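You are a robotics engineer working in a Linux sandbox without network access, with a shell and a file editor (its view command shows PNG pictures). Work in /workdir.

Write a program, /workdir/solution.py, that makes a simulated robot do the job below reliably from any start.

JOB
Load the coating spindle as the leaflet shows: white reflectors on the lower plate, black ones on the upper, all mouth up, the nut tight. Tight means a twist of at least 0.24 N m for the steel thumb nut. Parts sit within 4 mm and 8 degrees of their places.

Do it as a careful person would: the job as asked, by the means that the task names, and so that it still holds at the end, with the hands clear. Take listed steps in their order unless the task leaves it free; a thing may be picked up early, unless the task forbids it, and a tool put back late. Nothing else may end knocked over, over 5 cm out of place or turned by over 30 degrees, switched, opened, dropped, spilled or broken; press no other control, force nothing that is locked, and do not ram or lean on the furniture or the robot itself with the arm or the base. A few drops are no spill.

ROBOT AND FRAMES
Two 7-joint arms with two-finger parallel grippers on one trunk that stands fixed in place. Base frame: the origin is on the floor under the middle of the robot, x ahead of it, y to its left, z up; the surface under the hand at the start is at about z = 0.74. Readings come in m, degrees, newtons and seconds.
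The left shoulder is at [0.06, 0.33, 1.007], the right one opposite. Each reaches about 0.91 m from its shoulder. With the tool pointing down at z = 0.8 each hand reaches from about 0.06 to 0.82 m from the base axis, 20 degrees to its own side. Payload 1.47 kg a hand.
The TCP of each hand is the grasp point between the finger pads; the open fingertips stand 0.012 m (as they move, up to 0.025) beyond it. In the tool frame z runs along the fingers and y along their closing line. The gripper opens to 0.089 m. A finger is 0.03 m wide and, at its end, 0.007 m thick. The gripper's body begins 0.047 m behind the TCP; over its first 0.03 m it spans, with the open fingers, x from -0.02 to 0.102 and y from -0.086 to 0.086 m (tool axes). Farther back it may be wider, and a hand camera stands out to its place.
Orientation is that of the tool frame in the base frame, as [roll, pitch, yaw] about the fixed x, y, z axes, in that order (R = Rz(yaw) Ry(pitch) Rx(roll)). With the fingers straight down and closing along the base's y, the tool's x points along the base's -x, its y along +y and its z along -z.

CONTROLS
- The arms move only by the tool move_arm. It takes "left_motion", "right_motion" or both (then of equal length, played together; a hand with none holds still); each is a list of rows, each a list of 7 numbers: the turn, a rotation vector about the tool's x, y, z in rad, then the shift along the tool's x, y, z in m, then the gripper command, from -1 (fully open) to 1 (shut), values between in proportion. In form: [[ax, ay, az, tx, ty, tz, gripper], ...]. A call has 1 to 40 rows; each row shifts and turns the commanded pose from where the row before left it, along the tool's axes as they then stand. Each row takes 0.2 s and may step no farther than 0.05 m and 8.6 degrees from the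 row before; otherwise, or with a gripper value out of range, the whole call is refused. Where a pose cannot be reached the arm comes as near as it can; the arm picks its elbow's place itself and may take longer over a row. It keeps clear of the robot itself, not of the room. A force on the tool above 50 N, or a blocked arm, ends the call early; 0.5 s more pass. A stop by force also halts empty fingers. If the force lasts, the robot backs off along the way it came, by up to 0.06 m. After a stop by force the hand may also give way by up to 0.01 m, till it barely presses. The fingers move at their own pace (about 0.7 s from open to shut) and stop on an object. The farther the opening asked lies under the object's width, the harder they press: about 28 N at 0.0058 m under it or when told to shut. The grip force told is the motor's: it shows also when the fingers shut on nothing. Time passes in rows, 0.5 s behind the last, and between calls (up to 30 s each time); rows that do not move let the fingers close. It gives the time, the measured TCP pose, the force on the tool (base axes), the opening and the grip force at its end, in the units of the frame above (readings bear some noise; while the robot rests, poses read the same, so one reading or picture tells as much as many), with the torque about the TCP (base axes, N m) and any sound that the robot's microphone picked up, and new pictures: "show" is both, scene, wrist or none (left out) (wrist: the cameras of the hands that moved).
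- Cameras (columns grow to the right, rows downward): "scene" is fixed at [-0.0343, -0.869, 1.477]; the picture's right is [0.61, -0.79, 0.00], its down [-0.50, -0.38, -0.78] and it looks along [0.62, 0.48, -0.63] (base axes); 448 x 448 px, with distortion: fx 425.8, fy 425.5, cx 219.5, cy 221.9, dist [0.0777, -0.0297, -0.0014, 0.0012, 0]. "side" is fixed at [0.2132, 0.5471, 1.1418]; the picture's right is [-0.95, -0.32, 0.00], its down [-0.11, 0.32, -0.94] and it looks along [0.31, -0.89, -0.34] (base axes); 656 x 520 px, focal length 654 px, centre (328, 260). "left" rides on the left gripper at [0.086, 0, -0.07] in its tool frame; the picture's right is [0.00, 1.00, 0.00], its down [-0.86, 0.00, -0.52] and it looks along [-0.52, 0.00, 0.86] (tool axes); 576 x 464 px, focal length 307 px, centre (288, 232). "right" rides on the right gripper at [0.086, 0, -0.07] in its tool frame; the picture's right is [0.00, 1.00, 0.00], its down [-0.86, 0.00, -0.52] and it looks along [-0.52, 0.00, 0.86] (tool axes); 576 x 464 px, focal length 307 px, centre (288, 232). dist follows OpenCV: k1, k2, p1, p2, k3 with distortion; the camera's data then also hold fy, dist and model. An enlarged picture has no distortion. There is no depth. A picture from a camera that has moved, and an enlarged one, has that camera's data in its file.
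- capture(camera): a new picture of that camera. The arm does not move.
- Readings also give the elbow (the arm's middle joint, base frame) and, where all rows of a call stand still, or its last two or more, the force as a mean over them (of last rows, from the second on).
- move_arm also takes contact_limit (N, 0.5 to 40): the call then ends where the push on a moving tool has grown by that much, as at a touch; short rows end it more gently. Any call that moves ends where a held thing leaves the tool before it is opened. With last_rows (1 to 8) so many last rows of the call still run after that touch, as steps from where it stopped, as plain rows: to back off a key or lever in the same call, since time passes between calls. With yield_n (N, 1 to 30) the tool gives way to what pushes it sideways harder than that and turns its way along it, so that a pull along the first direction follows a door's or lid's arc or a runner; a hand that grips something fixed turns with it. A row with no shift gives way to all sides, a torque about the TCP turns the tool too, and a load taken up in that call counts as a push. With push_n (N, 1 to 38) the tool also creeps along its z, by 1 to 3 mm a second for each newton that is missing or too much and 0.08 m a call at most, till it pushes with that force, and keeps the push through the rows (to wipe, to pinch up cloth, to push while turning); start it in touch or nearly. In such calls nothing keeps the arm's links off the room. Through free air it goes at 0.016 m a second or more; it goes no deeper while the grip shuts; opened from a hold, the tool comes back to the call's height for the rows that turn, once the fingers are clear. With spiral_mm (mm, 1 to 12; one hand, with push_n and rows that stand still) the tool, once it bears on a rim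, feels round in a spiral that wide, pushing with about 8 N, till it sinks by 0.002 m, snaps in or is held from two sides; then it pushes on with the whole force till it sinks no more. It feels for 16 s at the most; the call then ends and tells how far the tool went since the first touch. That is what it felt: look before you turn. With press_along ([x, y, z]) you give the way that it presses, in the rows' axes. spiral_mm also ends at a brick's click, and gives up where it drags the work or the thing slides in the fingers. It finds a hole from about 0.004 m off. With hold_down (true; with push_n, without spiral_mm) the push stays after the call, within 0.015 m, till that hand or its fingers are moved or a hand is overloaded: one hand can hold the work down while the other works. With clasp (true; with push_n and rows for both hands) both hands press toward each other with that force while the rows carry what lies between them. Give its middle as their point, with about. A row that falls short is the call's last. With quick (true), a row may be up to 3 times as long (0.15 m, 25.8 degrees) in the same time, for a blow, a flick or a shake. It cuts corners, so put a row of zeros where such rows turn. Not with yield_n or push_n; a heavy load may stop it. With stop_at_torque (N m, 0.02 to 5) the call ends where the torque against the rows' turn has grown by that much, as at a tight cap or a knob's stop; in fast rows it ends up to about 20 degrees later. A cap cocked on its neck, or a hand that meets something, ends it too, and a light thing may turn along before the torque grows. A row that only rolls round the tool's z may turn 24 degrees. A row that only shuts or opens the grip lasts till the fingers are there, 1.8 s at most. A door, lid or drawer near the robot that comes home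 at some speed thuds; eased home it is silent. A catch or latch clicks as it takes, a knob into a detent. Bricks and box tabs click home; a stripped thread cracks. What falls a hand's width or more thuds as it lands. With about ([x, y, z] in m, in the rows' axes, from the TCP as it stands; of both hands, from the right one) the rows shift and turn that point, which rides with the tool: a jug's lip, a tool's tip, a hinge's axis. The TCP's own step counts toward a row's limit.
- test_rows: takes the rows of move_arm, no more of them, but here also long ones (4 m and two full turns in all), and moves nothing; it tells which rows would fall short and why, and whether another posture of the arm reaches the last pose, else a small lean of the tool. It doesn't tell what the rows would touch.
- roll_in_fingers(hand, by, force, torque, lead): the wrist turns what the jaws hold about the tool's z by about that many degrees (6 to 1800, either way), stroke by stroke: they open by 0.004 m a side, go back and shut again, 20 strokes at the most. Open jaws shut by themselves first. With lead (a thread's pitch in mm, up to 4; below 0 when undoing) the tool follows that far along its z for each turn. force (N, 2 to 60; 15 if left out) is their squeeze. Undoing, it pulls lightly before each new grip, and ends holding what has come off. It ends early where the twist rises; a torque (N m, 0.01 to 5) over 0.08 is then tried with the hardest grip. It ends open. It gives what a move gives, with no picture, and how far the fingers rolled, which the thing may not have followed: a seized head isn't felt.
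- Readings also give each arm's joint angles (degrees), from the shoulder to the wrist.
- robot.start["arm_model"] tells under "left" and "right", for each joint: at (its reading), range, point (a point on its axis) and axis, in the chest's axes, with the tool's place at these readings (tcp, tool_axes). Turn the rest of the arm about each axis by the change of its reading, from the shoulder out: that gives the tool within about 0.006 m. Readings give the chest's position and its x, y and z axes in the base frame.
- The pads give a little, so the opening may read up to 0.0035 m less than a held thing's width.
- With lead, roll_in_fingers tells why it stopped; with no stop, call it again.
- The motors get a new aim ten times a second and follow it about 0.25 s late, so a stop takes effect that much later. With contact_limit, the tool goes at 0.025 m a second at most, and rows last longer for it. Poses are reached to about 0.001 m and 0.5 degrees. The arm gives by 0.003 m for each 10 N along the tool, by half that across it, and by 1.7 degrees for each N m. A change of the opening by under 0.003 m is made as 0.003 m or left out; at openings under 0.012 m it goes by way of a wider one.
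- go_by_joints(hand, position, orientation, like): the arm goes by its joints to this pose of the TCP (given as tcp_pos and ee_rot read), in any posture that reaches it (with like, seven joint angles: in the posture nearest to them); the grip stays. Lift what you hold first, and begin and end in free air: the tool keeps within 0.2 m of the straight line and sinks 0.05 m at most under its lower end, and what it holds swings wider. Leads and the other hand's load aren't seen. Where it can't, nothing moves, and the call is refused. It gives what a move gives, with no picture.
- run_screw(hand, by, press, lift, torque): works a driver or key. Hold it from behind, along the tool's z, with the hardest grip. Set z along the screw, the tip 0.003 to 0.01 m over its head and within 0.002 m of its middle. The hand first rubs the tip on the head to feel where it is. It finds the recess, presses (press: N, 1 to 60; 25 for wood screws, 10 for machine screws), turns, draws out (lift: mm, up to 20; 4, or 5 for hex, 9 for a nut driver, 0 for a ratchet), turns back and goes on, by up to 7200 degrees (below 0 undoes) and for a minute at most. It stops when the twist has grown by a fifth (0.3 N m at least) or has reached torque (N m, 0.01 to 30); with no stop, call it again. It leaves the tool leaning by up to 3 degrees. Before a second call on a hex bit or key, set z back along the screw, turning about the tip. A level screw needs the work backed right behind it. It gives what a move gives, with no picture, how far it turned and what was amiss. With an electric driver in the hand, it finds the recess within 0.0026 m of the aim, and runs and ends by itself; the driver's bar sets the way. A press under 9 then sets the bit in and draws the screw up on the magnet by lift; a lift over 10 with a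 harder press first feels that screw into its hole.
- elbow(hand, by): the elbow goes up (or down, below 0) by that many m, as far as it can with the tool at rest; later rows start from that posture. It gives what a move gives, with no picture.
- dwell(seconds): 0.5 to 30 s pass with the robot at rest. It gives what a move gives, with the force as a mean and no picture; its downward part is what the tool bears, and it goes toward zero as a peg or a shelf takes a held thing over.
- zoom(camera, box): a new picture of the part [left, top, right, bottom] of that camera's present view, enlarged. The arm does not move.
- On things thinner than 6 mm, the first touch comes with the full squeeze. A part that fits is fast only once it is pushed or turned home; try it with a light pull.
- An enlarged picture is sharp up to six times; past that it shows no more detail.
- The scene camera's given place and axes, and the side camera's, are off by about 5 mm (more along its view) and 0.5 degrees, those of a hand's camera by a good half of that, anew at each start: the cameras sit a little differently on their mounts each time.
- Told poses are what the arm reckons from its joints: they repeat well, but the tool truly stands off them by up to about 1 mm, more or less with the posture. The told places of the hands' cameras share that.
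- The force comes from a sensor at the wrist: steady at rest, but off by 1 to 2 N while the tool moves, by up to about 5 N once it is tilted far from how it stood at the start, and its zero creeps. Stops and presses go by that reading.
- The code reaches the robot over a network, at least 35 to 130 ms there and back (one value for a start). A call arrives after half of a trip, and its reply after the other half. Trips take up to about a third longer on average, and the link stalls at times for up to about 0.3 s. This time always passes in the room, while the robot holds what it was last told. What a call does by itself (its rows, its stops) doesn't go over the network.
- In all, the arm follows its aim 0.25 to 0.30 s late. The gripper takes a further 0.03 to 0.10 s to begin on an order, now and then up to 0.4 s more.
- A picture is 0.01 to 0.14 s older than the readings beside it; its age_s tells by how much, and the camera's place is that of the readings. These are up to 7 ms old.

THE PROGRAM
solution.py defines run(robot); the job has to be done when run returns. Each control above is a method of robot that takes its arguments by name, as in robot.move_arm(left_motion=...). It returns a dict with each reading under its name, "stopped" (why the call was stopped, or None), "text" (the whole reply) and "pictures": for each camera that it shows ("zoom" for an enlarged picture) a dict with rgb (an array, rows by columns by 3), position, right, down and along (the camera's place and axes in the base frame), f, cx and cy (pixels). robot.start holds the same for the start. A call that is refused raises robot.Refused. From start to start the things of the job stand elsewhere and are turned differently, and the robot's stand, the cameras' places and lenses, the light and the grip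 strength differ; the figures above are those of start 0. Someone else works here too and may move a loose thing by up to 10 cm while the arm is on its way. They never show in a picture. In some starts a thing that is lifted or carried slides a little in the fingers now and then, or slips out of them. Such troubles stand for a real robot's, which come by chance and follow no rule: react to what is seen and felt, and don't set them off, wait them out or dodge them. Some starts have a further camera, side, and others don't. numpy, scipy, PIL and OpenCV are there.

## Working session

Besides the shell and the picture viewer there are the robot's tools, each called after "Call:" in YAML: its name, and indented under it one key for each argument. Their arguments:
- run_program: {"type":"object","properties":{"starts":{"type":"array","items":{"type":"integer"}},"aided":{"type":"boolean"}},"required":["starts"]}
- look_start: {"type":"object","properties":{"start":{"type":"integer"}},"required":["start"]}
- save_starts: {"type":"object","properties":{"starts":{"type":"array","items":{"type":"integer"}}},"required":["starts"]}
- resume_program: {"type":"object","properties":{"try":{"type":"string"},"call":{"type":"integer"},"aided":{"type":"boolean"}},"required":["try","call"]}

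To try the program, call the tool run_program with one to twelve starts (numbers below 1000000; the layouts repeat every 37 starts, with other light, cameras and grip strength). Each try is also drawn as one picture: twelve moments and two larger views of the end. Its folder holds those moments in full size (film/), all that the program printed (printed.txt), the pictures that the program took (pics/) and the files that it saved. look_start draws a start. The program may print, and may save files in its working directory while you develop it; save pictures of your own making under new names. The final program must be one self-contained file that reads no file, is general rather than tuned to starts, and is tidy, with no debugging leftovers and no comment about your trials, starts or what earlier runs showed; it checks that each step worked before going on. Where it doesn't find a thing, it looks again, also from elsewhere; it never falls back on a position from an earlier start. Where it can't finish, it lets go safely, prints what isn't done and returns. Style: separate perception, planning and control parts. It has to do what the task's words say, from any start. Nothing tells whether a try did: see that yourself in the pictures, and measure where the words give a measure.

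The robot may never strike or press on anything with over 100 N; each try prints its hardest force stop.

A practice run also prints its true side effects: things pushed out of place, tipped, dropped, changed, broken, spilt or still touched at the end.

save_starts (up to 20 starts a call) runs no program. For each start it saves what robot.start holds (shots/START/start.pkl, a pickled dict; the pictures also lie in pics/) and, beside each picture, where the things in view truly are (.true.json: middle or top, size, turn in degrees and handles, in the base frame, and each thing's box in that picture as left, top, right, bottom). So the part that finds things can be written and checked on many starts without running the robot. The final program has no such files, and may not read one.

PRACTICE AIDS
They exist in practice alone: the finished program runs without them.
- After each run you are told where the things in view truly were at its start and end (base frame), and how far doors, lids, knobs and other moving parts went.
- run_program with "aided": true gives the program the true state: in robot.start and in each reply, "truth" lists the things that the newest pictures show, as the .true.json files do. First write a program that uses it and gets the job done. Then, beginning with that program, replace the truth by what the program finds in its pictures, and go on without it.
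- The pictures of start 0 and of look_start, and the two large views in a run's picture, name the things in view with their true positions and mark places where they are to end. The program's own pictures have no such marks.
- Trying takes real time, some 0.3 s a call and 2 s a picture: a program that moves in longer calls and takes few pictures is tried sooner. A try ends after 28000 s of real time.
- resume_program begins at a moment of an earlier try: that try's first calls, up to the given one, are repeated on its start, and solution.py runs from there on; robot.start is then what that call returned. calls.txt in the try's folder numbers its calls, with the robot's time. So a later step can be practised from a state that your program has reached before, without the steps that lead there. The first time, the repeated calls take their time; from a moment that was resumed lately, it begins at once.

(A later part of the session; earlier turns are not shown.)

```bash
cd /workdir; cat src/e2_lookout.py
```

```text
# Where the camera is held to look the table over (x, y, heading), and where when that isn't enough.
SURVEY = [(0.47, -0.62, -130), (0.72, -0.62, -25), (0.74, -0.33, 0), (0.70, -0.04, 25), (0.47, -0.04, 110),
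          (0.50, -0.33, 80)]
SECOND_LOOK = [(0.58, -0.48, -60), (0.58, -0.2, 0), (0.36, -0.33, -100), (0.45, -0.85, -60), (0.66, -0.78, -40),
               (0.80, -0.48, -10), (0.80, -0.18, 10), (0.62, 0.16, 40), (0.40, 0.20, 70)]
# Where it is held to see one place from several sides: how far beyond the place, and how far beside it.
CLOSE_LOOK = [(0.04, 0.13), (0.04, -0.13), (-0.13, 0), (-0.08, 0.15), (-0.08, -0.15), (0, 0), (-0.2, 0)]


class Lookout:
    """Carries the hand's camera about, and keeps the scene up to date with what it sees."""

    def __init__(self, arm, scene):
        self.arm, self.scene = arm, scene

    def visits(self, stands):
        """Holds the camera, looking straight down, over each of the stands that the arm gets to."""
        arm, scene = self.arm, self.scene
        for x, y, heading in stands:
            R = tool_axes(heading, 30)
            pose = Frame(np.array([x, y, scene.table + 0.35]) - R @ arm.mount.p, R)
            if scene.lift(pose.apply(hand_points(FULL_OPENING)), 0.015) < 0:
                with suppress(Trouble):
                    arm.open_in_free_air(scene, FULL_OPENING)
                    arm.travel(scene, pose)
                    yield

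    def views_from(self, stands):
        for _ in self.visits(stands):
            view = self.arm.look()
            dbg_view(view, "survey") #DBG
            yield view

    def views_round(self, place):
        radial = bearing(place - self.arm.kinematics.shoulder)
        stands = [place + beyond * toward(radial) + beside * toward(radial + 90) for beyond, beside in CLOSE_LOOK]
        for _ in self.visits((x, y, radial) for x, y, _ in stands):
            view = self.arm.zoom(place, 0.12)
            dbg_view(view, "close") #DBG
            yield view

    def survey(self):
        """Finds the leaflet, the spindle and the loose parts."""
        scene, views, spindles = self.scene, [], []
        for view in self.views_from(SURVEY + SECOND_LOOK):
            views.append(view)
            spindles += spot_parts(view, scene, [SPINDLE])
            if len(views) >= len(SURVEY) and spindles:
                scene.leaflet = find_leaflet(views, scene.table)
                if scene.leaflet:
                    break
        if not spindles:
            raise Trouble("the spindle wasn't found")
        scene.spindle, scene.unseen = max(spindles, key=lambda part: part.score), REFLECTOR.height
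        for view in views:
            update_scene(scene, view)
        dbg("survey", [sum(p.kind is k for p in scene.loose) for k in KINDS], "leaflet", scene.leaflet and scene.leaflet.p * 1000, [round(p.score, 2) for p in spindles]) #DBG
        self.measure_spindle()
        for part in scene.loose:
            part.sure = True

    def measure_spindle(self):
        """Sights the shaft from all sides: this gives its place and its turn, and the camera's true mount."""
        arm, scene = self.arm, self.scene
        spindle, yaws = scene.spindle, []
        radial = bearing(spindle.pose.p - arm.kinematics.shoulder)
        for swing, tilt in ((100, 0), (10, 0), (-80, 0), (-20, 35), (55, 15), (-120, 15), (30, 30)):
            arm.mount_error = calibrate([spindle] + scene.loose)
            dbg("   mount", arm.mount_error[:3] * 1000, np.degrees(arm.mount_error[3:]), "spindle", spindle.pose.p * 1000) #DBG
            if len(yaws) == 4:
                spindle.pose = Frame(spindle.pose.p, turn("z", yaws[0] + np.median(wrap(np.array(yaws) - yaws[0], 90))))
                return
            tip = spindle.pose.p + SHAFT.height * UP
            arm.travel(scene, Frame(tip + 0.045 * UP - 0.02 * toward(radial + swing), tool_axes(radial + swing, tilt)))
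            view = arm.look()
            dbg_view(view, "round") #DBG
            update_scene(scene, view)
            view = arm.zoom(tip - 0.02 * UP, 0.035)
            fit = fit_shaft(view, spindle.pose, (4 if yaws else 10) * MM)
            dbg_view(view, "shaft", [(SHAFT, fit.pose, (0, 0, 255))]) #DBG
            dbg("shaft", rel(fit.pose, spindle.pose), fit.score, "yaw", fit.pose.yaw) #DBG
            if fit.score > 0.4:
                spindle.sightings.append(Sighting.of(view, fit.pose.p + SHAFT.height * UP, tip[2]))
                yaws.append(fit.pose.yaw)
        raise Trouble("the spindle's shaft can't be made out")

    def look_over(self, stands):
        """Views from the stands, nearest first; they end early once parts that were missing have all turned up."""
        scene, views, searching = self.scene, [], bool(self.scene.missing())
        for view in self.views_from(sorted(stands, key=lambda stand: np.linalg.norm(stand[:2] - self.arm.pose.p[:2]))):
            update_scene(scene, view)
            views.append(view)
            if searching and not scene.missing():
                break
        return views

    def search(self, likeness):
        """Looks for the missing parts, which may lie any way up on the table or on the load; tells if all are found."""
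        scene, views = self.scene, []
        dbg("SEARCH", [kind.name for kind in scene.missing()]) #DBG
        scene.unseen = SHAFT.height
        for stands, least in ((SURVEY, likeness), (SECOND_LOOK, likeness - 0.04)):
            views += self.look_over(stands) if scene.missing() else []
            hints = [(clearness, [place]) for clearness, place in odd_places(views, scene)]
            hints.append((0.3, scene.spindle.pose.apply(PEGS + 0.05 * UP)))
            dbg("   hints", [(round(float(a), 2), (b[0][:2] * 1000).round()) for a, b in sorted(hints, key=lambda hint: -hint[0])]) #DBG
            for _, places in sorted(hints, key=lambda hint: -hint[0])[:6]:
                if scene.missing():
                    self.identify(list(islice(self.views_round(np.mean(places, 0)), 3)), places, scene.missing(), least)
        scene.unseen = REFLECTOR.height
        return not scene.missing()

    def identify(self, views, places, kinds, least):
        """Notes the part of one of these kinds that the views show near the places; tells if there is one."""
        scene = self.scene
        found = [spot_stray(views, scene, kind, places) for kind in kinds if len(views) > 1]
        part = max(filter(None, found), key=lambda each: each.score, default=None)
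        dbg("   identify", np.array(places[0]) * 1000, part and (part.kind.name, part.middle * 1000, round(part.pose.lean), round(bearing(part.pose.R[:, 2])), round(part.score, 2))) #DBG
        if part is None or part.score < least:
            return False
        dbg_view(views[0], "found", [(part.kind.round_shape, part.pose, (0, 0, 255))]) #DBG
        if scene.stands_on_table(part.pose):
            part.pose = fit_upright(views[0], part.kind, np.r_[part.pose.p[:2], scene.table]).pose
        seat = scene.seat_under(part)
        if seat:
            scene.loaded.append(Part(part.kind, seat))
        else:
            scene.loose.append(part)
        return True

    def make_sure(self, part):
        """Looks at a part from three sides to tell how it lies."""
        views = list(islice(self.views_round(part.middle), 3))
        self.scene.remove(part)
        if not self.identify(views, [part.middle], [part.kind], 0.34) and self.scene.stands_on_table(part.pose):
            part.sure = True
            self.scene.loose.append(part)

    def inspect_tier(self):
        """Checks that the reflectors still sit on their pegs before they are covered."""
        doubtful = self.scene.open_tier()
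        for view in islice(self.views_round(np.mean([part.middle for part in doubtful], 0)), 4):
            doubtful = [part for part in doubtful if not find_seated(view, part.kind, part.pose)]
            if not doubtful:
                return
        for part in doubtful:
            self.scene.remove(part)
        raise Trouble(f"a {doubtful[0].kind.name} isn't seen on its peg any more")

    def last_look(self, part):
        """Checks from close by that the part is still there; gives how far off its known place it stands."""
        scene, view, known = self.scene, self.arm.look(), part.pose
        if part in scene.strays():
            fit = fit_stray([view], part.kind, known)
            off = np.linalg.norm(fit.pose.apply(part.kind.shape.middle) - part.middle)
            there, pose, part.sure = fit.score > 0.22 and off < 5 * MM, known, False
        else:
            fit = fit_upright(view, part.kind, known.p)
            there, pose = fit.score > 0.33, fit.pose
        dbg_view(view, "pick " + part.kind.name, [(part.kind.shape, fit.pose, (0, 0, 255))]) #DBG
        dbg("   seen", rel(fit.pose, known), fit.score) #DBG
        if not there:
            scene.remove(part)
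        update_scene(scene, view)
        if part not in scene.parts():
            raise Trouble(f"the {part.kind.name} isn't where it was")
        part.pose = pose
        return pose.p - known.p

    def measure_hold(self):
        """Measures how the part sits in the fingers, which it may have slid in."""
        arm, kind = self.arm, self.arm.kind

        def close_fit(pose):
            view = arm.zoom(pose.apply(0.7 * kind.shape.height * UP), 1.25 * kind.shape.radius + 2 * MM)
            fit = fit_held(view, kind, pose)
            dbg_view(view, "held " + kind.name, [(kind.shape, fit.pose, (0, 0, 255))]) #DBG
            dbg("   held", rel(arm.pose.inverse() @ fit.pose, arm.in_hand), "world", rel(fit.pose, arm.hand().held.pose), fit.score, fit.seen) #DBG
            return fit

        expected = arm.hand().held.pose
        fit = close_fit(expected)
        if fit.score < 0.5 or np.linalg.norm(fit.pose.p - expected.p) > 3 * MM:
            slid = close_fit(find_held(arm.look(), kind, expected))
            fit = slid if slid.score > fit.score + 0.05 else fit
        if fit.score < 0.33:
            raise Trouble(f"the {kind.name} can't be made out in the fingers")
        arm.in_hand = arm.pose.inverse() @ fit.pose

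    def measure_nut(self, nut, seat):
        """Measures how high over its seat the nut stands on the thread."""
        view = self.arm.zoom(nut.pose.p + NUT.shape.height * UP, 0.028)
        fit = fit_on_thread(view, seat)
        dbg_view(view, "nut", [(NUT.shape, fit.pose, (0, 0, 255))]) #DBG
        dbg("   nut", rel(fit.pose, seat)[:3], fit.score) #DBG
        if fit.score < 0.33:
            self.scene.remove(nut)
            raise Trouble("the nut isn't on the thread")
        gap = max(fit.pose.p[2] - seat.p[2], 0)
        nut.pose = seat.shifted(gap * UP)
        return gap
```

```bash
cd /workdir; cat src/d_plan.py
```

```text
TILTS = np.array([0.0, 15, 25, 35, 44, 52, 60])
RELEASE_TILTS = np.arange(-35.0, 61, 5)
HEADINGS = np.arange(-180.0, 180, 5)
HOVER = 0.06
LINK_RADIUS = 0.06


@lru_cache(maxsize=None)
def hand_points(*openings):
    """Points all over the hand at these openings, but for its back and its inside; in the tool frame."""
    boxes, points = np.unique(np.vstack([hand_boxes(opening) for opening in openings]), axis=0), []
    for low, high in boxes:
        x, y, z = (np.linspace(a, b, int((b - a) / (9 * MM)) + 2) for a, b in zip(low, high))
        faces = (x, y, z[-1:]), (x[[0, -1]], y, z[:-1]), (x[1:-1], y[[0, -1]], z[:-1])
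        points += [np.stack(np.meshgrid(*face), -1).reshape(-1, 3) for face in faces]
    points = np.vstack(points)
    inside = ((points[:, None] > boxes[:, 0] + MM / 2) & (points[:, None] < boxes[:, 1] - MM / 2)).all(2).any(1)
    return points[~inside]


def hand_room(width):
    """The same while the fingers shut on, or let go of, a thing of that width."""
    return hand_points(width, width + CLEARANCE)


def part_points(part):
    """Points on the two ends of a cylinder round the part."""
    radii, heights = np.arange(part.kind.shape.radius / MM, 0, -9), (0, part.kind.shape.height / MM)
    return part.pose.apply(np.vstack([circle(radius, z)[0][::2] for radius in radii for z in heights]) * MM)


def way_up(pose):
    """The steepest way along the finger pads, per metre of height: open fingers come and go by it."""
    way = UP - pose.R[2, 1] * pose.R[:, 1]
    return way / way[2]


def grip_place(kind, place, heading, tilt):
    """Where the TCP stands to hold an upright part, with the fingers' lowest corner as low as it may go."""
    floor, rise = np.array(kind.grip) * MM
    sin, cos, tip = np.sin(np.radians(tilt)), np.cos(np.radians(tilt)), fingertip(kind.width)
    corner_behind = np.minimum(np.maximum(15 * cos - 10 * sin, 3) * MM, rise * cos / np.maximum(sin, 1e-6))
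    ahead, up = 15 * MM * cos - tip * sin - corner_behind, floor + 15 * MM * sin + tip * cos
    return place + ahead[..., None] * toward(heading) + up[..., None] * UP


def grip_pose(kind, place, heading, tilt):
    return Frame(grip_place(kind, place, heading, tilt), tool_axes(heading, tilt))


def holding_pose(kind, in_hand, seat, like):
    """The tool's pose, turned as little as may be from a like one, that stands the held part on its seat."""
    yaw = (like @ in_hand).yaw
    if kind is PLATE:
        yaw -= wrap(yaw - seat.yaw, 90)
    return Frame(seat.p, turn("z", yaw)) @ in_hand.inverse()


def releases(kind, width, in_hand):
    """For each tilt of the hand, how poor a way it is to let the part go over the table, and the TCP's height then.

    The best is one from which the part falls upright; next come those that leave it least tipped.
    """
    ups = tool_axes(0, RELEASE_TILTS)[:, 2]
    lean = np.degrees(np.arccos(np.clip(ups @ in_hand.R[:, 2], -1, 1)))
    part_depth = kind.shape.depth(lean) - ups @ in_hand.p
    height = np.maximum(part_depth, 2 * MM - (hand_room(width) @ ups.T).min(0))
    lean = np.minimum(lean, 180 - lean) if kind.reversible else lean
    costs = [np.where(np.abs(lean - rest) < slant, 12 * rank + 4 * ((lean - rest) / slant) ** 2, np.inf)
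             for rank, (rest, slant) in enumerate(kind.rests)]
    drop = (height - part_depth) / MM
    return np.min(costs, axis=0) + np.where(drop < 8, drop / 2, np.inf) + (RELEASE_TILTS / 45) ** 2, height


def pad_grips(width, heading, tilts, point):
    """Poses of the tool in which the point lies between the pads: near their middle, their ends or their corners."""
    for tilt, aside, deep in product(tilts, (0, -7, 7, -11, 11, -13.5, 13.5), (13, 8, 4, 2, 0, -2)):
        R = tool_axes(heading, tilt)
        yield Frame(point - R @ [aside * MM, 0, fingertip(width) - deep * MM], R)


def pad_margins(width, pose, points):
    """How far inside the pads' edges the points lie, in millimetres."""
    x, _, z = pose.local(points).T
    return np.minimum(15 * MM - np.abs(x), fingertip(width) - z) / MM


@lru_cache(maxsize=None)
def wall_grips(kind):
    """Grips on the part's wall from above, the side and below, in the part's frame: places, axes and costs."""
    wall, grips = np.arange(kind.band[1], kind.band[2] + 0.1, 0.5)[:, None] * MM * UP, []
    for pose in pad_grips(kind.width, 0, range(-175, 181, 5), kind.pinch):
        hold = np.sort(pad_margins(kind.width, pose, wall))[-8]
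        x, y, z = pose.apply(hand_room(kind.width)).T / MM
        clear = not any(((np.hypot(x - cx, y - cy) < radius - 0.5) & (z > -2) & (z < top + 1.5)).any()
                        for cx, cy, radius, top in kind.columns)
        if hold > 0.8 and clear:
            grips.append((pose.p, pose.R, 0.7 * max(7 - hold, 0) + releases(kind, kind.width, pose.inverse())[0].min()))
    return [np.array(each) for each in zip(*grips)]


def stray_grips(part):
    """Sets of grips on a part that lies anyhow, each with its width, places, axes and costs.

    First come those on its wall, which may right it; then those right across it, which only serve to move it.
    """
    places, axes, costs = wall_grips(part.kind)
    spins = part.pose.R @ turn("z", np.arange(0, 360, 10))
    yield (part.kind.width, (part.pose.p + places @ spins.swapaxes(1, 2)).reshape(-1, 3),
           (spins[:, None] @ axes).reshape(-1, 3, 3), np.tile(costs, len(spins)))
    skin = part.pose.apply(np.vstack([circle(r, z)[0] for r, z in part.kind.shape.section / MM]) * MM)
    for swing, side in product((0, 15, -15, 30, -30), (0, 180)):
        line = toward(bearing(part.pose.R[:, 2]) + swing + side)
        across = skin @ line
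        ends = np.array([skin[across > across.max() - MM].mean(0), skin[across < across.min() + MM].mean(0)])
        width, lower = round(np.ptp(across), 3), ends[ends[:, 2].argmin()]
        if np.linalg.norm(ends[0] - ends[1]) < 1.1 * width and width + CLEARANCE < FULL_OPENING:
            midway = lower + (ends.mean(0) - lower) @ line * line
            poses = list(pad_grips(width, bearing(line) - 90, range(-30, 61, 10), midway))
            holds = np.array([pad_margins(width, pose, ends).min() for pose in poses])
            yield (width, np.array([pose.p for pose in poses]), np.array([pose.R for pose in poses]),
                   np.where(holds > 0.8, 0.7 * np.maximum(7 - holds, 0), np.inf))


def upper_hull(heights):
    """The lowest profile without dips that lies on or above the heights."""
    steps, corners = np.arange(len(heights)), [0]
    while corners[-1] < steps[-1]:
        i = corners[-1]
        corners.append(i + 1 + np.argmax((heights[i + 1:] - heights[i]) / (steps[i + 1:] - i)))
    return np.interp(steps, corners, heights[corners])


@dataclass
class Transfer:
    """Takes a part with one grip from the tool's pose pick to place: to its seat, or else to the table."""
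    part: Part
    width: float
    pick: Frame
    place: Frame
    cost: float
    seat: Frame = None


@dataclass
class Route:
    """Tool poses close after one another, with the arm's postures and the points that ride with the tool."""
    p: np.ndarray
    R: np.ndarray
    q: np.ndarray
    points: np.ndarray

    @property
    def top(self):
        return self.p[:, 2].max()

    def pose(self, i):
        return Frame(self.p[i], self.R[i])


class Planner:
    """Chooses grips and routes for one arm."""

    def __init__(self, kinematics):
        self.kinematics = kinematics

    def link_lift(self, scene, q):
        """How far the forearm and the wrist must rise in these postures to be clear."""
        p, R, _, joints = self.kinematics.forward(q)
        elbow, wrist, palm = joints[:, 3], joints[:, 5], p - 0.17 * R[:, :, 2]
        links = np.vstack([np.linspace(elbow, wrist, 9), np.linspace(wrist, palm, 4)]).swapaxes(0, 1)
        return np.maximum(scene.lift(links, LINK_RADIUS), scene.table + LINK_RADIUS - links[..., 2].min(1))

    def postures(self, scene, p, R):
        """The postures for these poses, whether they are reached, and how far the links must rise to be clear."""
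        q, reached = self.kinematics.upright(p, R)
        off_the_trunk = np.hypot(*self.kinematics.forward(q)[3][:, 5, :2].T) > 0.22
        return q, reached & off_the_trunk, self.link_lift(scene, q)

    def has_room(self, scene, pose, width):
        """Whether the hand reaches the pose and has room to come there and take or leave a thing of that width."""
        _, reached, lift = self.postures(scene, pose.p[None], pose.R[None])
        points = pose.apply(hand_room(width))
        way = np.linspace(points, points + HOVER * way_up(pose), 8)
        return reached[0] and lift[0] < 0 and scene.lift(way, 1.5 * MM).max() < 0 and points[:, 2].min() > scene.table

    def pose_costs(self, scene, width, p, R):
        """How awkward it is to take or leave such a thing in each of these poses; infinite where it can't be."""
        q, reached, lift = self.postures(scene, p, R)
        q_above, reached_above = self.kinematics.upright(p + (HOVER + 0.02) * UP, R)
        able = np.flatnonzero(reached & reached_above & (lift < 0) & (np.abs(q - q_above).max(1) < 0.7))
        costs = np.full(len(p), np.inf)
        if len(able):
            points = p[able, None] + hand_room(width) @ R[able].swapaxes(1, 2)
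            tight = [scene.lift(points, margin * MM) > 0 for margin in (2.5, 6, 12)]
            slack = np.minimum(self.kinematics.slack(q[able]), self.kinematics.slack(q_above[able]))
            straight_wrist = np.degrees(np.minimum(np.abs(q[able, 5]), np.abs(q_above[able, 5])))
            costs[able] = (np.where(tight[0], np.inf, 4 * tight[1] + 1.5 * tight[2]) + np.abs(q[able, 6]) / 2
                           + np.maximum(20 - slack, 0) / 5 + np.maximum(18 - straight_wrist, 0) / 3)
        for failed in scene.failed_grips:
            costs += 3 * ((np.linalg.norm(p - failed.p, axis=1) < 0.025) & ((R * failed.R).sum((1, 2)) > 2.8))
        return costs

    def grip_costs(self, scene, kind, place, turned=0.0):
        """The same for a part that stands upright at that place, for each tilt and heading."""
        tilt, heading = (grid.ravel() for grid in np.meshgrid(TILTS, HEADINGS + turned, indexing="ij"))
        costs = self.pose_costs(scene, kind.width, grip_place(kind, place, heading, tilt), tool_axes(heading, tilt))
        return costs.reshape(len(TILTS), len(HEADINGS))

    def transfer(self, scene, part, to, loads):
        """The best way to carry a standing part to that pose, with the hand's tilt kept; or None."""
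        kind, others, keyed = part.kind, scene.changed(without=[part]), loads and part.kind is PLATE
        turned = to.yaw - part.pose.yaw if keyed else 0.0
        picks, places = self.grip_costs(others, kind, part.pose.p), self.grip_costs(others, kind, to.p, turned)
        costs = picks[:, :, None] + places[:, None, :] + (TILTS[:, None, None] / 25) ** 2
        if keyed:
            costs[:, (HEADINGS[:, None] - HEADINGS) % 90 != 0] = np.inf
        if loads and kind is NUT:
            costs[1:] = np.inf
        for _ in range(12):
            tilt, first, last = np.unravel_index(costs.argmin(), costs.shape)
            if np.isinf(costs.min()):
                break
            pick = grip_pose(kind, part.pose.p, HEADINGS[first], TILTS[tilt])
            place = grip_pose(kind, to.p, HEADINGS[last] + turned, TILTS[tilt])
            if self.route(others, Hand(pick, kind.width, part), place):
                return Transfer(part, kind.width, pick, place, costs.min(), to if loads else None)
            costs[tilt, max(first - 4, 0):first + 5, max(last - 4, 0):last + 5] += 3
        return None

    def free_spots(self, scene, part, room):
        """Places of the table well within reach and away from the spindle, nearest to the part first.

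        Those that have that much room round them come before the others.
        """
        out, swing = np.meshgrid(np.arange(0.38, 0.63, 0.03), np.arange(-50, 51, 3))
        spots = self.kinematics.shoulder + out.reshape(-1, 1) * toward(swing.ravel())
        spots[:, 2] = scene.table
        radius, others = part.kind.shape.radius, scene.changed(without=[part])
        free = (others.ground(spots, max(radius + 0.02, 0.055)) == 0) & (spots[:, 0] > 0.33 + radius)
        for place in [scene.spindle.pose.p] + scene.blocked + [stray.middle for stray in others.strays()]:
            free &= np.linalg.norm((spots - place)[:, :2], axis=1) > radius + 0.15
        costs = np.linalg.norm(spots - part.middle, axis=1) + 0.4 * (others.ground(spots, room) > 0)
        return spots[free][np.argsort(costs[free])]

    def set_aside(self, scene, part):
        """The best way to take a standing part to a place where it is easy to take again, or None."""
        for spot in self.free_spots(scene, part, 0.0)[:12]:
            move = part.distance(spot) > 0.03 and self.transfer(scene, part, Frame(spot), loads=False)
            if move:
                return move
        return None

    def way_out(self, scene, hand):
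        """The best way to put down the part that the hand holds, upright if that can be; or None.

        A part that can only be laid on its side is laid with its top toward the arm, where it is easy to right.
        """
        part, width, in_hand = hand.held, round(hand.opening, 3), hand.pose.inverse() @ hand.held.pose
        costs, heights = releases(part.kind, width, in_hand)
        choices = [i for i in np.argsort(costs)[:4] if np.isfinite(costs[i])]
        for i, spot in product(choices, self.free_spots(scene, part, 0.085)[:32:4]):
            R = tool_axes(HEADINGS, RELEASE_TILTS[i])
            p = spot + heights[i] * UP - R @ in_hand.apply(part.kind.shape.middle) * [1, 1, 0]
            facing_away = R @ in_hand.R[:, 2] @ toward(bearing(spot - self.kinematics.shoulder))
            awkward = self.pose_costs(scene, width, p, R) + 2 * facing_away * (not part.kind.reversible)
            place = Frame(p[awkward.argmin()], R[awkward.argmin()])
            if np.isfinite(awkward.min()) and self.route(scene, hand, place):
                return Transfer(part, width, hand.pose, place, costs[i] + awkward.min())
        return None

    def best_grips(self, scene, width, p, R, costs):
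        """Those of the grips for which the hand has room, roughly the best first."""
        slant, roll = np.degrees(np.arccos(np.clip(-R[:, 2, 2], -1, 1))), np.degrees(np.abs(R[:, 2, 1]))
        costs = costs + (slant / 45) ** 2 + (roll / 18) ** 2
        boxes = np.vstack([hand_boxes(width), hand_boxes(width + CLEARANCE)])
        lowest = p[:, 2] + (R[:, 2] @ boxes.mean(1).T - np.abs(R[:, 2]) @ np.ptp(boxes, axis=1).T / 2).min(1)
        able = np.flatnonzero((slant < 62) & (roll < 35) & (lowest > scene.table + 1.4 * MM) & np.isfinite(costs))
        able = able[np.argsort(costs[able])]
        for some in np.array_split(able, len(able) // 600 + 1) if len(able) else ():
            totals = costs[some] + self.pose_costs(scene, width, p[some], R[some])
            picks = (Frame(p[some[i]], R[some[i]]) for i in np.argsort(totals)[:np.isfinite(totals).sum()])
            yield from islice((pick for pick in picks if self.has_room(scene, pick, width)), 3)

    def rescue(self, scene, part):
        """The best way to take a part that lies tipped or on other things, and to put it on the table; or None."""
        others = scene.changed(without=[part])
        moves = (self.way_out(others, Hand(pick, width, part))
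                 for width, *grips in stray_grips(part) for pick in self.best_grips(others, width, *grips))
        return next(filter(None, moves), None)

    def tidy_up(self, scene):
        """The transfer that rescues a stray part, or else takes the nearest part out of the way of that."""
        strays = scene.strays()
        gaps = {part: min(part.distance(stray.middle) - part.kind.shape.radius for stray in strays)
                for part in scene.changed(without=strays).loose + scene.open_tier()}
        moves = chain((self.rescue(scene, part) for part in strays),
                      (self.set_aside(scene, part) for part in sorted(gaps, key=gaps.get) if gaps[part] < 0.12))
        return next(filter(None, moves), None)

    def next_move(self, scene):
        """The transfer that makes room, or loads the next part, or else brings such a part to a better place."""
        kind, seats = scene.open_seats()
        parts = [part for part in scene.loose if part.kind is kind]
        for moves in ((self.set_aside(scene, part) for part in self.hemmed_in(scene)),
                      (self.transfer(scene, part, seats[0], loads=True) for part in parts),
                      (self.set_aside(scene, part) for part in parts)):
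            if moves := [move for move in moves if move]:
                return min(moves, key=lambda move: move.cost + 10 * move.part.distance(scene.spindle.pose.p))
        return None

    def hemmed_in(self, scene):
        """The loose parts that would be in the way of the load, or out of reach beside it when their turn comes."""
        parts, later = [], scene
        while len(later.loaded) < len(STEPS):
            kind, seats = later.open_seats()
            if all(step[0] is not kind for step in STEPS[len(later.loaded) + 1:]):
                for part in later.loose:
                    gap = part.distance(scene.spindle.pose.p) - part.kind.shape.radius
                    if part.kind is kind and gap < 0.2:
                        costs = self.grip_costs(later.changed(without=[part]), kind, part.pose.p)
                        if gap < 0.086 or not np.isfinite(costs).any():
                            parts.append(part)
                later = later.changed(without=[part for part in later.loose if part.kind is kind])
            later = later.changed(loaded=[Part(kind, seats[0])])
        return parts

    def sighting_pose(self, scene, camera_at, entry, mark, target):
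        """A pose a little behind and above the entry from which the mark shows past the held part, or None."""
        back = -toward(attitude(entry.R)[0])
        steps = sorted(((out, up) for out in np.arange(0, 0.1, 0.01) for up in (0.015, 0.03, 0.045, 0.06)),
                       key=lambda step: np.hypot(*step))
        rim = target.apply(circle(mark.points[:, 0].max() / MM + 3, mark.height / MM)[0] * MM)
        for out, up in steps:
            camera = camera_at(entry.shifted(out * back + up * UP))
            hand = camera.hand
            if camera.shows(rim).all() and not scene.hides(rim, camera.pose.p).any():
                points = np.vstack([hand.pose.apply(hand_points(round(hand.opening, 3))), part_points(hand.held)])
                way = np.linspace(points, points - out * back, 6)
                _, reached, lift = self.postures(scene, hand.pose.p[None], hand.pose.R[None])
                if reached[0] and lift[0] < 0 and scene.lift(way, 3 * MM).max() < 0:
                    return hand.pose
        return None

    def polar(self, pose):
        """Distance and bearing from the shoulder, height, heading against that bearing, tilt and roll."""
        out, (heading, tilt, roll) = pose.p - self.kinematics.shoulder, attitude(pose.R)
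        return np.array([np.hypot(*out[:2]), bearing(out), pose.p[2], wrap(heading - bearing(out)), tilt, roll])

    def tracks(self, first, last):
        """Ways from one set of polar values to another: the direct one, then detours."""
        yield [first, last]
        tilt, middle = min(first[4], last[4]), (first + last) / 2
        if abs(first[4] - last[4]) > 6:
            tilt = np.clip(tilt, 0, 25)
        for out in (0.66, 0.55, 0.75):
            for swing in (middle[3], last[3], first[3]):
                yield [first, np.r_[out, middle[1:3], swing, tilt, 0], last]
            yield [first, np.r_[out, first[1:4], tilt, 0], np.r_[out, last[1:4], tilt, 0], last]

    def route(self, scene, hand, goal, wound=0.0):
        """Poses that lead the hand up, over all that stands in the way, and to above the goal; or None.

        wound tells which way round the last joint stands when the camera faces the robot.
        """
        first, last = self.polar(hand.pose), self.polar(goal)
        first[3] = wound + wrap(first[3] - wound)
        points = hand_points(round(hand.opening, 3))
        if hand.held:
            points = np.vstack([points, hand.pose.local(part_points(hand.held))])
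        for margin in (0.02, 0.05):
            best = None
            for stops in self.tracks(first, last):
                route = self.lifted_track(scene, stops, points, margin)
                if route and (best is None or route.top < best.top - 0.01):
                    best = route
                if best and best.top < max(first[2], last[2], scene.table + 0.2 + margin) + 0.01:
                    break
            if best:
                return best
        return None

    def lifted_track(self, scene, stops, points, margin):
        """The poses along a track, each as high as it needs to be; None if the arm can't follow them."""
        counts = np.abs(np.diff(stops, axis=0) / [0.012, 1, 0.03, 4, 4, 4]).max(1).astype(int) + 1
        track = np.vstack([np.linspace(a, b, n, endpoint=False) for a, b, n in zip(stops, stops[1:], counts)] + stops[-1:])
        p = self.kinematics.shoulder + track[:, :1] * toward(track[:, 1])
        p[:, 2], R = track[:, 2], tool_axes(track[:, 1] + track[:, 3], track[:, 4], track[:, 5])
        lift = scene.lift_over_all(p[:, None] + points @ R.swapaxes(1, 2), margin)
        for _ in range(3):
            p[:, 2] = upper_hull(p[:, 2] + np.maximum(lift, 0))
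            q, reached, lift = self.postures(scene, p, R)
            lift = np.where(lift > 0, lift + 0.01, 0)
            if not lift.any():
                reached[0] = True
                route = Route(p[reached], R[reached], q[reached], points)
                return route if reached[-1] and self.can_follow(scene, route) else None
        return None

    def can_follow(self, scene, route):
        at = 0
        while at is not None and at < len(route.q) - 1:
            at = next(self.leg_ends(scene, route, at, route.q[at]), None)
        return at is not None

    def leg_ends(self, scene, route, first, joints):
        """The poses of the route that an even move of the joints reaches with room to spare, farthest first."""
        levers = np.array([0.8, 0.8, 0.45, 0.6, 0.25, 0.25, 0.12])
        for last in np.unique(np.linspace(first + 1, len(route.q) - 1, 8).round().astype(int))[::-1]:
            count = int(np.linalg.norm(levers * (route.q[last] - joints)) / 0.015) + 3
            q = np.linspace(joints, route.q[last], count)[1:-1]
            p, R, _, _ = self.kinematics.forward(q)
            points = p[:, None] + route.points @ R.swapaxes(1, 2)
            if scene.lift_over_all(points, 0.012).max() < 0 and self.link_lift(scene, q).max() < 0.005:
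                yield last
```

```bash
cd /workdir; cat src/e_arm.py src/c_kin.py src/z_debug.py
```

```text
# ========================================================================================= control

class Trouble(Exception):
    """A step didn't go as planned; the job looks again and goes on from what it finds."""


class Arm:
    """One arm with its gripper and its camera."""

    def __init__(self, robot, side):
        self.robot, self.side = robot, side
        self.kinematics = Kinematics(robot.start, side)
        self.planner = Planner(self.kinematics)
        self.mount_error = np.zeros(6)
        self.order = -1.0
        self.kind = self.width = self.in_hand = None
        self.note(robot.start)
        self.aim = self.pose
        self.lens = View(robot.start["pictures"][side], self.hand(), self.mount_error)
        self.mount = self.pose.inverse() @ self.lens.told

    def note(self, reply):
        def reading(name):
            return np.array(reply[f"{self.side}_{name}"], float)

        self.pose = Frame(reading("tcp_pos"), Rotation.from_euler("xyz", reading("ee_rot"), degrees=True).as_matrix())
        self.opening, self.moment = float(reading("width")), reading("moment")
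        self.joints = np.radians(reading("joint angles"))

    def call(self, control, **arguments):
        try:
            reply = getattr(self.robot, control)(**arguments)
        except self.robot.Refused as refusal:
            raise Trouble(f"{control} was refused: {refusal}") from None
        if f"{self.side}_tcp_pos" in reply:
            self.note(reply)
        dbg_reply(self, reply) #DBG
        return reply

    def hand(self, pose=None):
        pose = pose or self.pose
        return Hand(pose, self.opening, Part(self.kind, pose @ self.in_hand) if self.kind else None)

    def camera(self, pose=None):
        """The camera as it stands with the tool at that pose."""
        place = (pose or self.pose) @ self.mount @ ORIGIN.nudged(self.mount_error)
        return Camera(place, self.lens.f, self.lens.centre, self.lens.size, self.hand(pose))

    def look(self):
        picture = self.call("capture", camera=self.side)["pictures"][self.side]
        return View(picture, self.hand(), self.mount_error)

    def zoom(self, point, radius):
        """An enlarged picture of what lies within the radius of that point."""
        camera = self.camera()
        share = max(2 * radius * camera.scale(point) / camera.size[1], 1 / 6)
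        if share > 0.8:
            return self.look()
        half = np.ceil(share * camera.size / 2)
        middle = np.clip(camera.project(point).round(), half, camera.size - half)
        box = np.r_[middle - half, middle + half].astype(int).tolist()
        picture = self.call("zoom", camera=self.side, box=box)["pictures"]["zoom"]
        return View(picture, self.hand(), self.mount_error)

    def run_rows(self, rows, **options):
        """Plays rows of six numbers with the present grip; tells why they were stopped, if they were."""
        motion = [[*map(float, row), self.order] for row in rows]
        return self.call("move_arm", **{f"{self.side}_motion": motion}, **options)["stopped"]

    def play(self, goal, step, **options):
        """Leads the commanded pose straight to the goal; tells why the move was stopped, if it was."""
        start, stopped = self.aim, None
        count = int(max(np.linalg.norm(goal.p - start.p) / step, angle_between(goal, start) / 8)) + 1
        turning, shift = Rotation.from_matrix(start.R.T @ goal.R).as_rotvec() / count, start.local(goal.p) / count
        rows = [np.r_[turning, Rotation.from_rotvec(-i * turning).apply(shift)] for i in range(count)]
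        while rows and not stopped:
            stopped, rows = self.run_rows(rows[:40], **options), rows[40:]
        self.aim = goal
        if stopped and "contact_limit" in options:
            way = goal.p - start.p
            self.aim = Frame(start.p + way * ((self.pose.p - start.p) @ way) / (way @ way + 1e-12), goal.R)
        elif stopped:
            self.aim = self.pose
        self.check_hold()
        return stopped

    def holds(self, width):
        return -4.5 * MM < self.opening - width < 2 * MM

    def check_hold(self):
        if self.kind and not self.holds(self.width):
            kind, self.kind = self.kind, None
            raise Trouble(f"the {kind.name} has left the fingers")

    def move(self, goal, step=0.025):
        stopped = self.play(goal, step)
        if stopped or np.linalg.norm(self.pose.p - goal.p) > 4 * MM:
            dbg("   SHORT", rel(self.pose, goal), stopped) #DBG
            self.aim = self.pose
            raise Trouble(f"the arm was stopped: {stopped}" if stopped else "the arm falls short of its aim")

    def settle(self, goal):
        """Moves to the pose and works off the play of the joints."""
        self.move(goal, step=0.02)
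        for _ in range(4):
            miss = goal.p - self.pose.p
            dbg("   settle", rel(self.pose, goal)) #DBG
            if np.hypot(*miss[:2]) < 0.5 * MM:
                return
            self.move(self.aim.shifted(0.6 * miss * [1, 1, 0]))

    def rise(self, by):
        self.move(self.aim.shifted(by * UP))

    def descend(self, height, beyond=0.0, way=UP):
        """Goes down slowly to that height and a little beyond, till something is in the way; tells if it got there."""
        before = np.inf
        while self.pose.p[2] < before - MM:
            before = self.pose.p[2]
            goal = self.aim.shifted((height - beyond - self.aim.p[2]) * way)
            touched = self.play(goal, 0.005, contact_limit=6)
            dbg("   descend", bool(touched), (self.pose.p - goal.p - beyond * UP) * 1000, _LAST["ft_force"], _LAST["grip_force"], self.opening * 1000) #DBG
            if self.pose.p[2] < height + 1.5 * MM:
                return True
        return False

    def feel_for_hole(self):
        """Bears down lightly and feels round in a spiral till the held part sinks."""
        self.run_rows(np.zeros((5, 6)), push_n=8, spiral_mm=4, press_along=(-UP @ self.aim.R).tolist())
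        self.aim = self.pose
        self.check_hold()

    def go_by_joints(self, pose, posture):
        """Goes to the pose in that posture; tells False if the robot finds no such way."""
        angles = Rotation.from_matrix(pose.R).as_euler("xyz", degrees=True)
        try:
            stopped = self.call("go_by_joints", hand=self.side, position=pose.p.tolist(), orientation=angles.tolist(),
                                like=np.degrees(posture).tolist())["stopped"]
        except Trouble:
            dbg("      REFUSED", np.degrees(self.joints).round(), np.degrees(posture).round(), pose.p * 1000, angles) #DBG
            return False
        dbg("      leg", np.degrees(self.joints).round(), np.degrees(self.joints - posture).round()) #DBG
        self.aim = self.pose if stopped else pose
        self.check_hold()
        if stopped:
            raise Trouble(f"the arm was stopped: {stopped}")
        return True

    def travel(self, scene, goal):
        """Goes up, over all that stands in the way, and down to the goal.

        Joint moves keep the elbow up; a short straight move bridges any place where none will do.
        """
        route = self.planner.route(scene, self.hand(), goal, -self.kinematics.sense * np.degrees(self.joints[6]))
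        if route is None:
            raise Trouble("no free way was found")
        dbg("   travel", len(route.p), "top", route.top * 1000, "to", goal.p * 1000, np.array(attitude(goal.R))) #DBG
        if route.p[0, 2] > self.pose.p[2] + 3 * MM:
            self.rise(route.p[0, 2] - self.aim.p[2])
        at, last = 0, len(route.p) - 1
        while at < last:
            ends = self.planner.leg_ends(scene, route, at, self.joints)
            reached = next((end for end in ends if self.go_by_joints(route.pose(end), route.q[end])), None)
            at = reached or min(at + 2, last)
            if reached is None:
                dbg("      straight to", at) #DBG
                self.move(route.pose(at))
        if self.aim.p[2] > goal.p[2] + MM:
            self.move(goal)

    def order_opening(self, opening):
        self.kind, self.order = None, float(np.clip(1 - 2 * opening / FULL_OPENING, -1, 1))
        self.run_rows(np.zeros((1, 6)))

    def open_to(self, opening):
        for _ in range(3):
            self.order_opening(opening)
            if abs(self.opening - opening) < 3.5 * MM:
                return
        raise Trouble("the fingers don't go to the opening asked")

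    def open_in_free_air(self, scene, opening):
        """Rises clear of everything before it sets the empty fingers to the opening."""
        if abs(self.opening - opening) > 1.5 * MM:
            lift = scene.lift_over_all(self.pose.apply(hand_points(round(self.opening, 3), opening)), 0.012)
            if lift > 0:
                self.rise(lift)
            self.open_to(opening)

    def grasp(self, part, width):
        """Shuts the fingers on the part, and checks that they have it."""
        self.width = width
        self.order_opening(width - 7 * MM)
        dbg("   grasp", part.kind.name, "w", self.opening * 1000, _LAST["grip_force"], _LAST["ft_force"]) #DBG
        if not self.holds(width):
            self.release()
            raise Trouble(f"the fingers missed the {part.kind.name}")
        self.kind, self.in_hand = part.kind, self.pose.inverse() @ part.pose

    def release(self):
        self.open_to(self.width + CLEARANCE)

    def roll(self, by, twist):
        """Turns the nut between the fingers down its thread, and ends open; tells whether it came to a stop."""
        stopped = self.call("roll_in_fingers", hand=self.side, by=by, torque=twist, lead=THREAD_PITCH)["stopped"]
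        self.kind, self.aim, self.order = None, self.pose, 1 - 2 * self.opening / FULL_OPENING
        return bool(stopped)

    def twist(self, enough):
        """Turns the hand clockwise in small steps till the twist on what it holds is enough; gives the most it felt."""
        most, self.order = 0.0, 1.0
        for _ in range(20):
            self.move(Frame(self.aim.p, turn("z", -1.5) @ self.aim.R))
            most = max(most, self.moment[2])
            dbg("   twist", self.moment) #DBG
            if most >= enough:
                break
        return most

class Kinematics:
    """One arm's joints. Every method works on a stack of joint vectors or poses."""

    def __init__(self, start, side):
        model = start["arm_model"][side]
        chest = Frame(np.array(start["chest position"]), np.array(start["chest axes"]).T)
        axes = np.array(model["axis"]) @ chest.R.T
        self.axes = axes / np.linalg.norm(axes, axis=1, keepdims=True)
        self.points = chest.apply(model["point"])
        self.zero = np.radians(model["at"])
        self.limits = np.radians(model["range"])
        tool = Rotation.from_matrix(np.array(model["tool_axes"]).T).as_matrix()
        self.tool = chest @ Frame(np.array(model["tcp"]), tool)
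        self.shoulder = self.points[0]
        self.sense = np.sign(self.axes[0, 2])

    def forward(self, q):
        """The tool's places and axes, the Jacobians, and the points of the joints."""
        R, shift = np.tile(np.eye(3), (len(q), 1, 1)), np.zeros((len(q), 3))
        axes, points = [], []
        for i in range(7):
            axes.append(R @ self.axes[i])
            points.append(R @ self.points[i] + shift)
            R = R @ Rotation.from_rotvec(np.outer(q[:, i] - self.zero[i], self.axes[i])).as_matrix()
            shift = points[-1] - R @ self.points[i]
        axes, points = np.stack(axes, 1), np.stack(points, 1)
        p = R @ self.tool.p + shift
        jacobian = np.concatenate([np.cross(axes, p[:, None] - points), axes], 2).transpose(0, 2, 1)
        return p, R @ self.tool.R, jacobian, points

    def slack(self, q):
        """Degrees left to the nearest joint limit or to the fully stretched elbow."""
        room = np.degrees(np.minimum(q - self.limits[:, 0], self.limits[:, 1] - q)).min(1)
        return np.minimum(room - 4, np.degrees(q[:, 3]) - 28)

    def upright(self, p, R):
        """The postures that reach these poses with the elbow up and the forearm little rolled, and which ones do."""
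        out = p - 0.2 * R[:, :, 2] - self.shoulder
        radial = np.arctan2(out[:, 1], out[:, 0])
        heading = np.arctan2(R[:, 0, 1], -R[:, 1, 1])
        q = np.tile(np.radians([0.0, 25, 0, 95, 0, 55, 0]), (len(p), 1))
        q[:, 0] = self.sense * radial
        q[:, 6] = self.sense * wrap(radial - heading, 2 * np.pi)
        for strength in [1.0] * 8 + [0.1] * 5 + [0.01] * 5 + [0.0] * 5:
            at, axes, jacobian, _ = self.forward(q)
            miss = np.hstack([p - at, Rotation.from_matrix(R @ axes.transpose(0, 2, 1)).as_rotvec()])
            pull, across = strength * np.array([0, 0, 0.02, 0, 0.002, 0, 0]), jacobian.transpose(0, 2, 1)
            damping = (2e-5 + 0.05 * (miss ** 2).sum(1))[:, None, None] * np.eye(7) + np.diag(pull)
            q = q + np.linalg.solve(across @ jacobian + damping, across @ miss[..., None] - (pull * q)[..., None])[..., 0]
        at, axes, _, _ = self.forward(q)
        reached = (np.linalg.norm(p - at, axis=1) < MM) & (np.abs(R - axes).max((1, 2)) < 0.01)
        return q, reached & (self.slack(q) > 0)


import pickle as _pickle, time as _time
np.set_printoptions(precision=2, suppress=True, linewidth=200)
_LOG = open("log.txt", "w"); _NOW = [0.0, 0]
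def dbg(*a):
    print(f"{_NOW[0]:6.1f} #{_NOW[1]}", *[f"{x:.2f}" if isinstance(x, (float, np.floating)) else x for x in a], file=_LOG, flush=True)
_N = [0]
def dbg_view(view, tag, overlays=()):
    _N[0] += 1
    im = view.rgb[..., ::-1].copy()
    for shape, pose, colour in overlays:
        pts = pose.apply(visible_edges(view, shape, pose)[0])
        for u in view.project(pts): cv2.circle(im, tuple((u * 16).round().astype(int).tolist()), 14, colour, -1, cv2.LINE_AA, 4)
    cv2.imwrite(f"v{_N[0]:03d}_{tag.replace(' ', '_')}.jpg", im)
    _pickle.dump(dict(png=cv2.imencode(".png", view.rgb)[1], told=(view.told.p, view.told.R), pose=(view.pose.p, view.pose.R), f=view.f, centre=view.centre,
                      hand=(view.hand.pose.p, view.hand.pose.R, view.hand.opening), over=[(o[1].p, o[1].R) for o in overlays], truth=_LAST.get('truth')), open(f"v{_N[0]:03d}.pkl", "wb"))
    dbg("   view", _N[0], tag)
def rel(a, b):
    return np.r_[(a.p - b.p) * 1000, np.degrees(Rotation.from_matrix(a.R @ b.R.T).as_rotvec())]
_LAST = {}; _TRUTH = {}
def dbg_reply(arm, reply):
    _NOW[:] = reply.get("t", _NOW[0]), _NOW[1] + 1
    for name in ("ft_force", "grip_force"): _LAST[name] = reply.get(f"{arm.side}_{name}", _LAST.get(name))
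    extra = [l for l in reply.get("text", "").split("\n") if l and not l.startswith(("left_", "right_", "t:", "chest", "right joints", "left joints", "stops so far", "taken", "stopped in row")) and "has an f" not in l or l.startswith("stopped in row") and "as much as was asked" not in l]
    if extra and reply is not arm.robot.start: dbg("   TEXT", [e[:200] for e in extra])
    truth = reply.get("truth")
    _LAST["truth"] = truth
    for t in truth or []:
        c = np.array(t["centre"]); known = _TRUTH.setdefault(t["name"], [])
        if not any(np.abs(c - k).max() < 0.0025 for k in known):
            known.append(c)
            if _NOW[0] > 50 or t["tilt"]: dbg("   TRUTH", t["name"], c * 1000, "yaw", t["yaw"], "tilt", t["tilt"], "from tcp", arm.pose.local(c) * 1000)


def dbg_state(job):
    sc = job.scene
    if not sc.spindle: return
    f = lambda p: (p.kind.name, p.pose.p.round(5).tolist(), Rotation.from_matrix(p.pose.R).as_rotvec().round(5).tolist())
    with open("state.txt", "a") as out:
        print(_NOW[1], repr(dict(spindle=f(sc.spindle), loaded=[f(p) for p in sc.loaded], loose=[f(p) for p in sc.loose], mount=job.arm.mount_error.tolist(),
              leaflet=(sc.leaflet.p.tolist(), sc.leaflet.yaw), order=job.arm.order, held=job.arm.kind and job.arm.kind.name)), file=out)
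def dbg_restore(job, st, call):
    kinds = {k.name: k for k in KINDS}
    g = lambda t: Part(kinds[t[0]], Frame(np.array(t[1]), Rotation.from_rotvec(t[2]).as_matrix()), sure=True)
    sc = job.scene
    sc.spindle, sc.loaded, sc.loose = g(st["spindle"]), [g(t) for t in st["loaded"]], [g(t) for t in st["loose"]]
    sc.leaflet, sc.unseen = Frame(np.array(st["leaflet"][0]), turn("z", st["leaflet"][1])), REFLECTOR.height
    job.arm.mount_error, job.arm.order, job.surveyed = np.array(st["mount"]), st["order"], True
    job.park_idle_arm = lambda: None
    _NOW[1] = call
```

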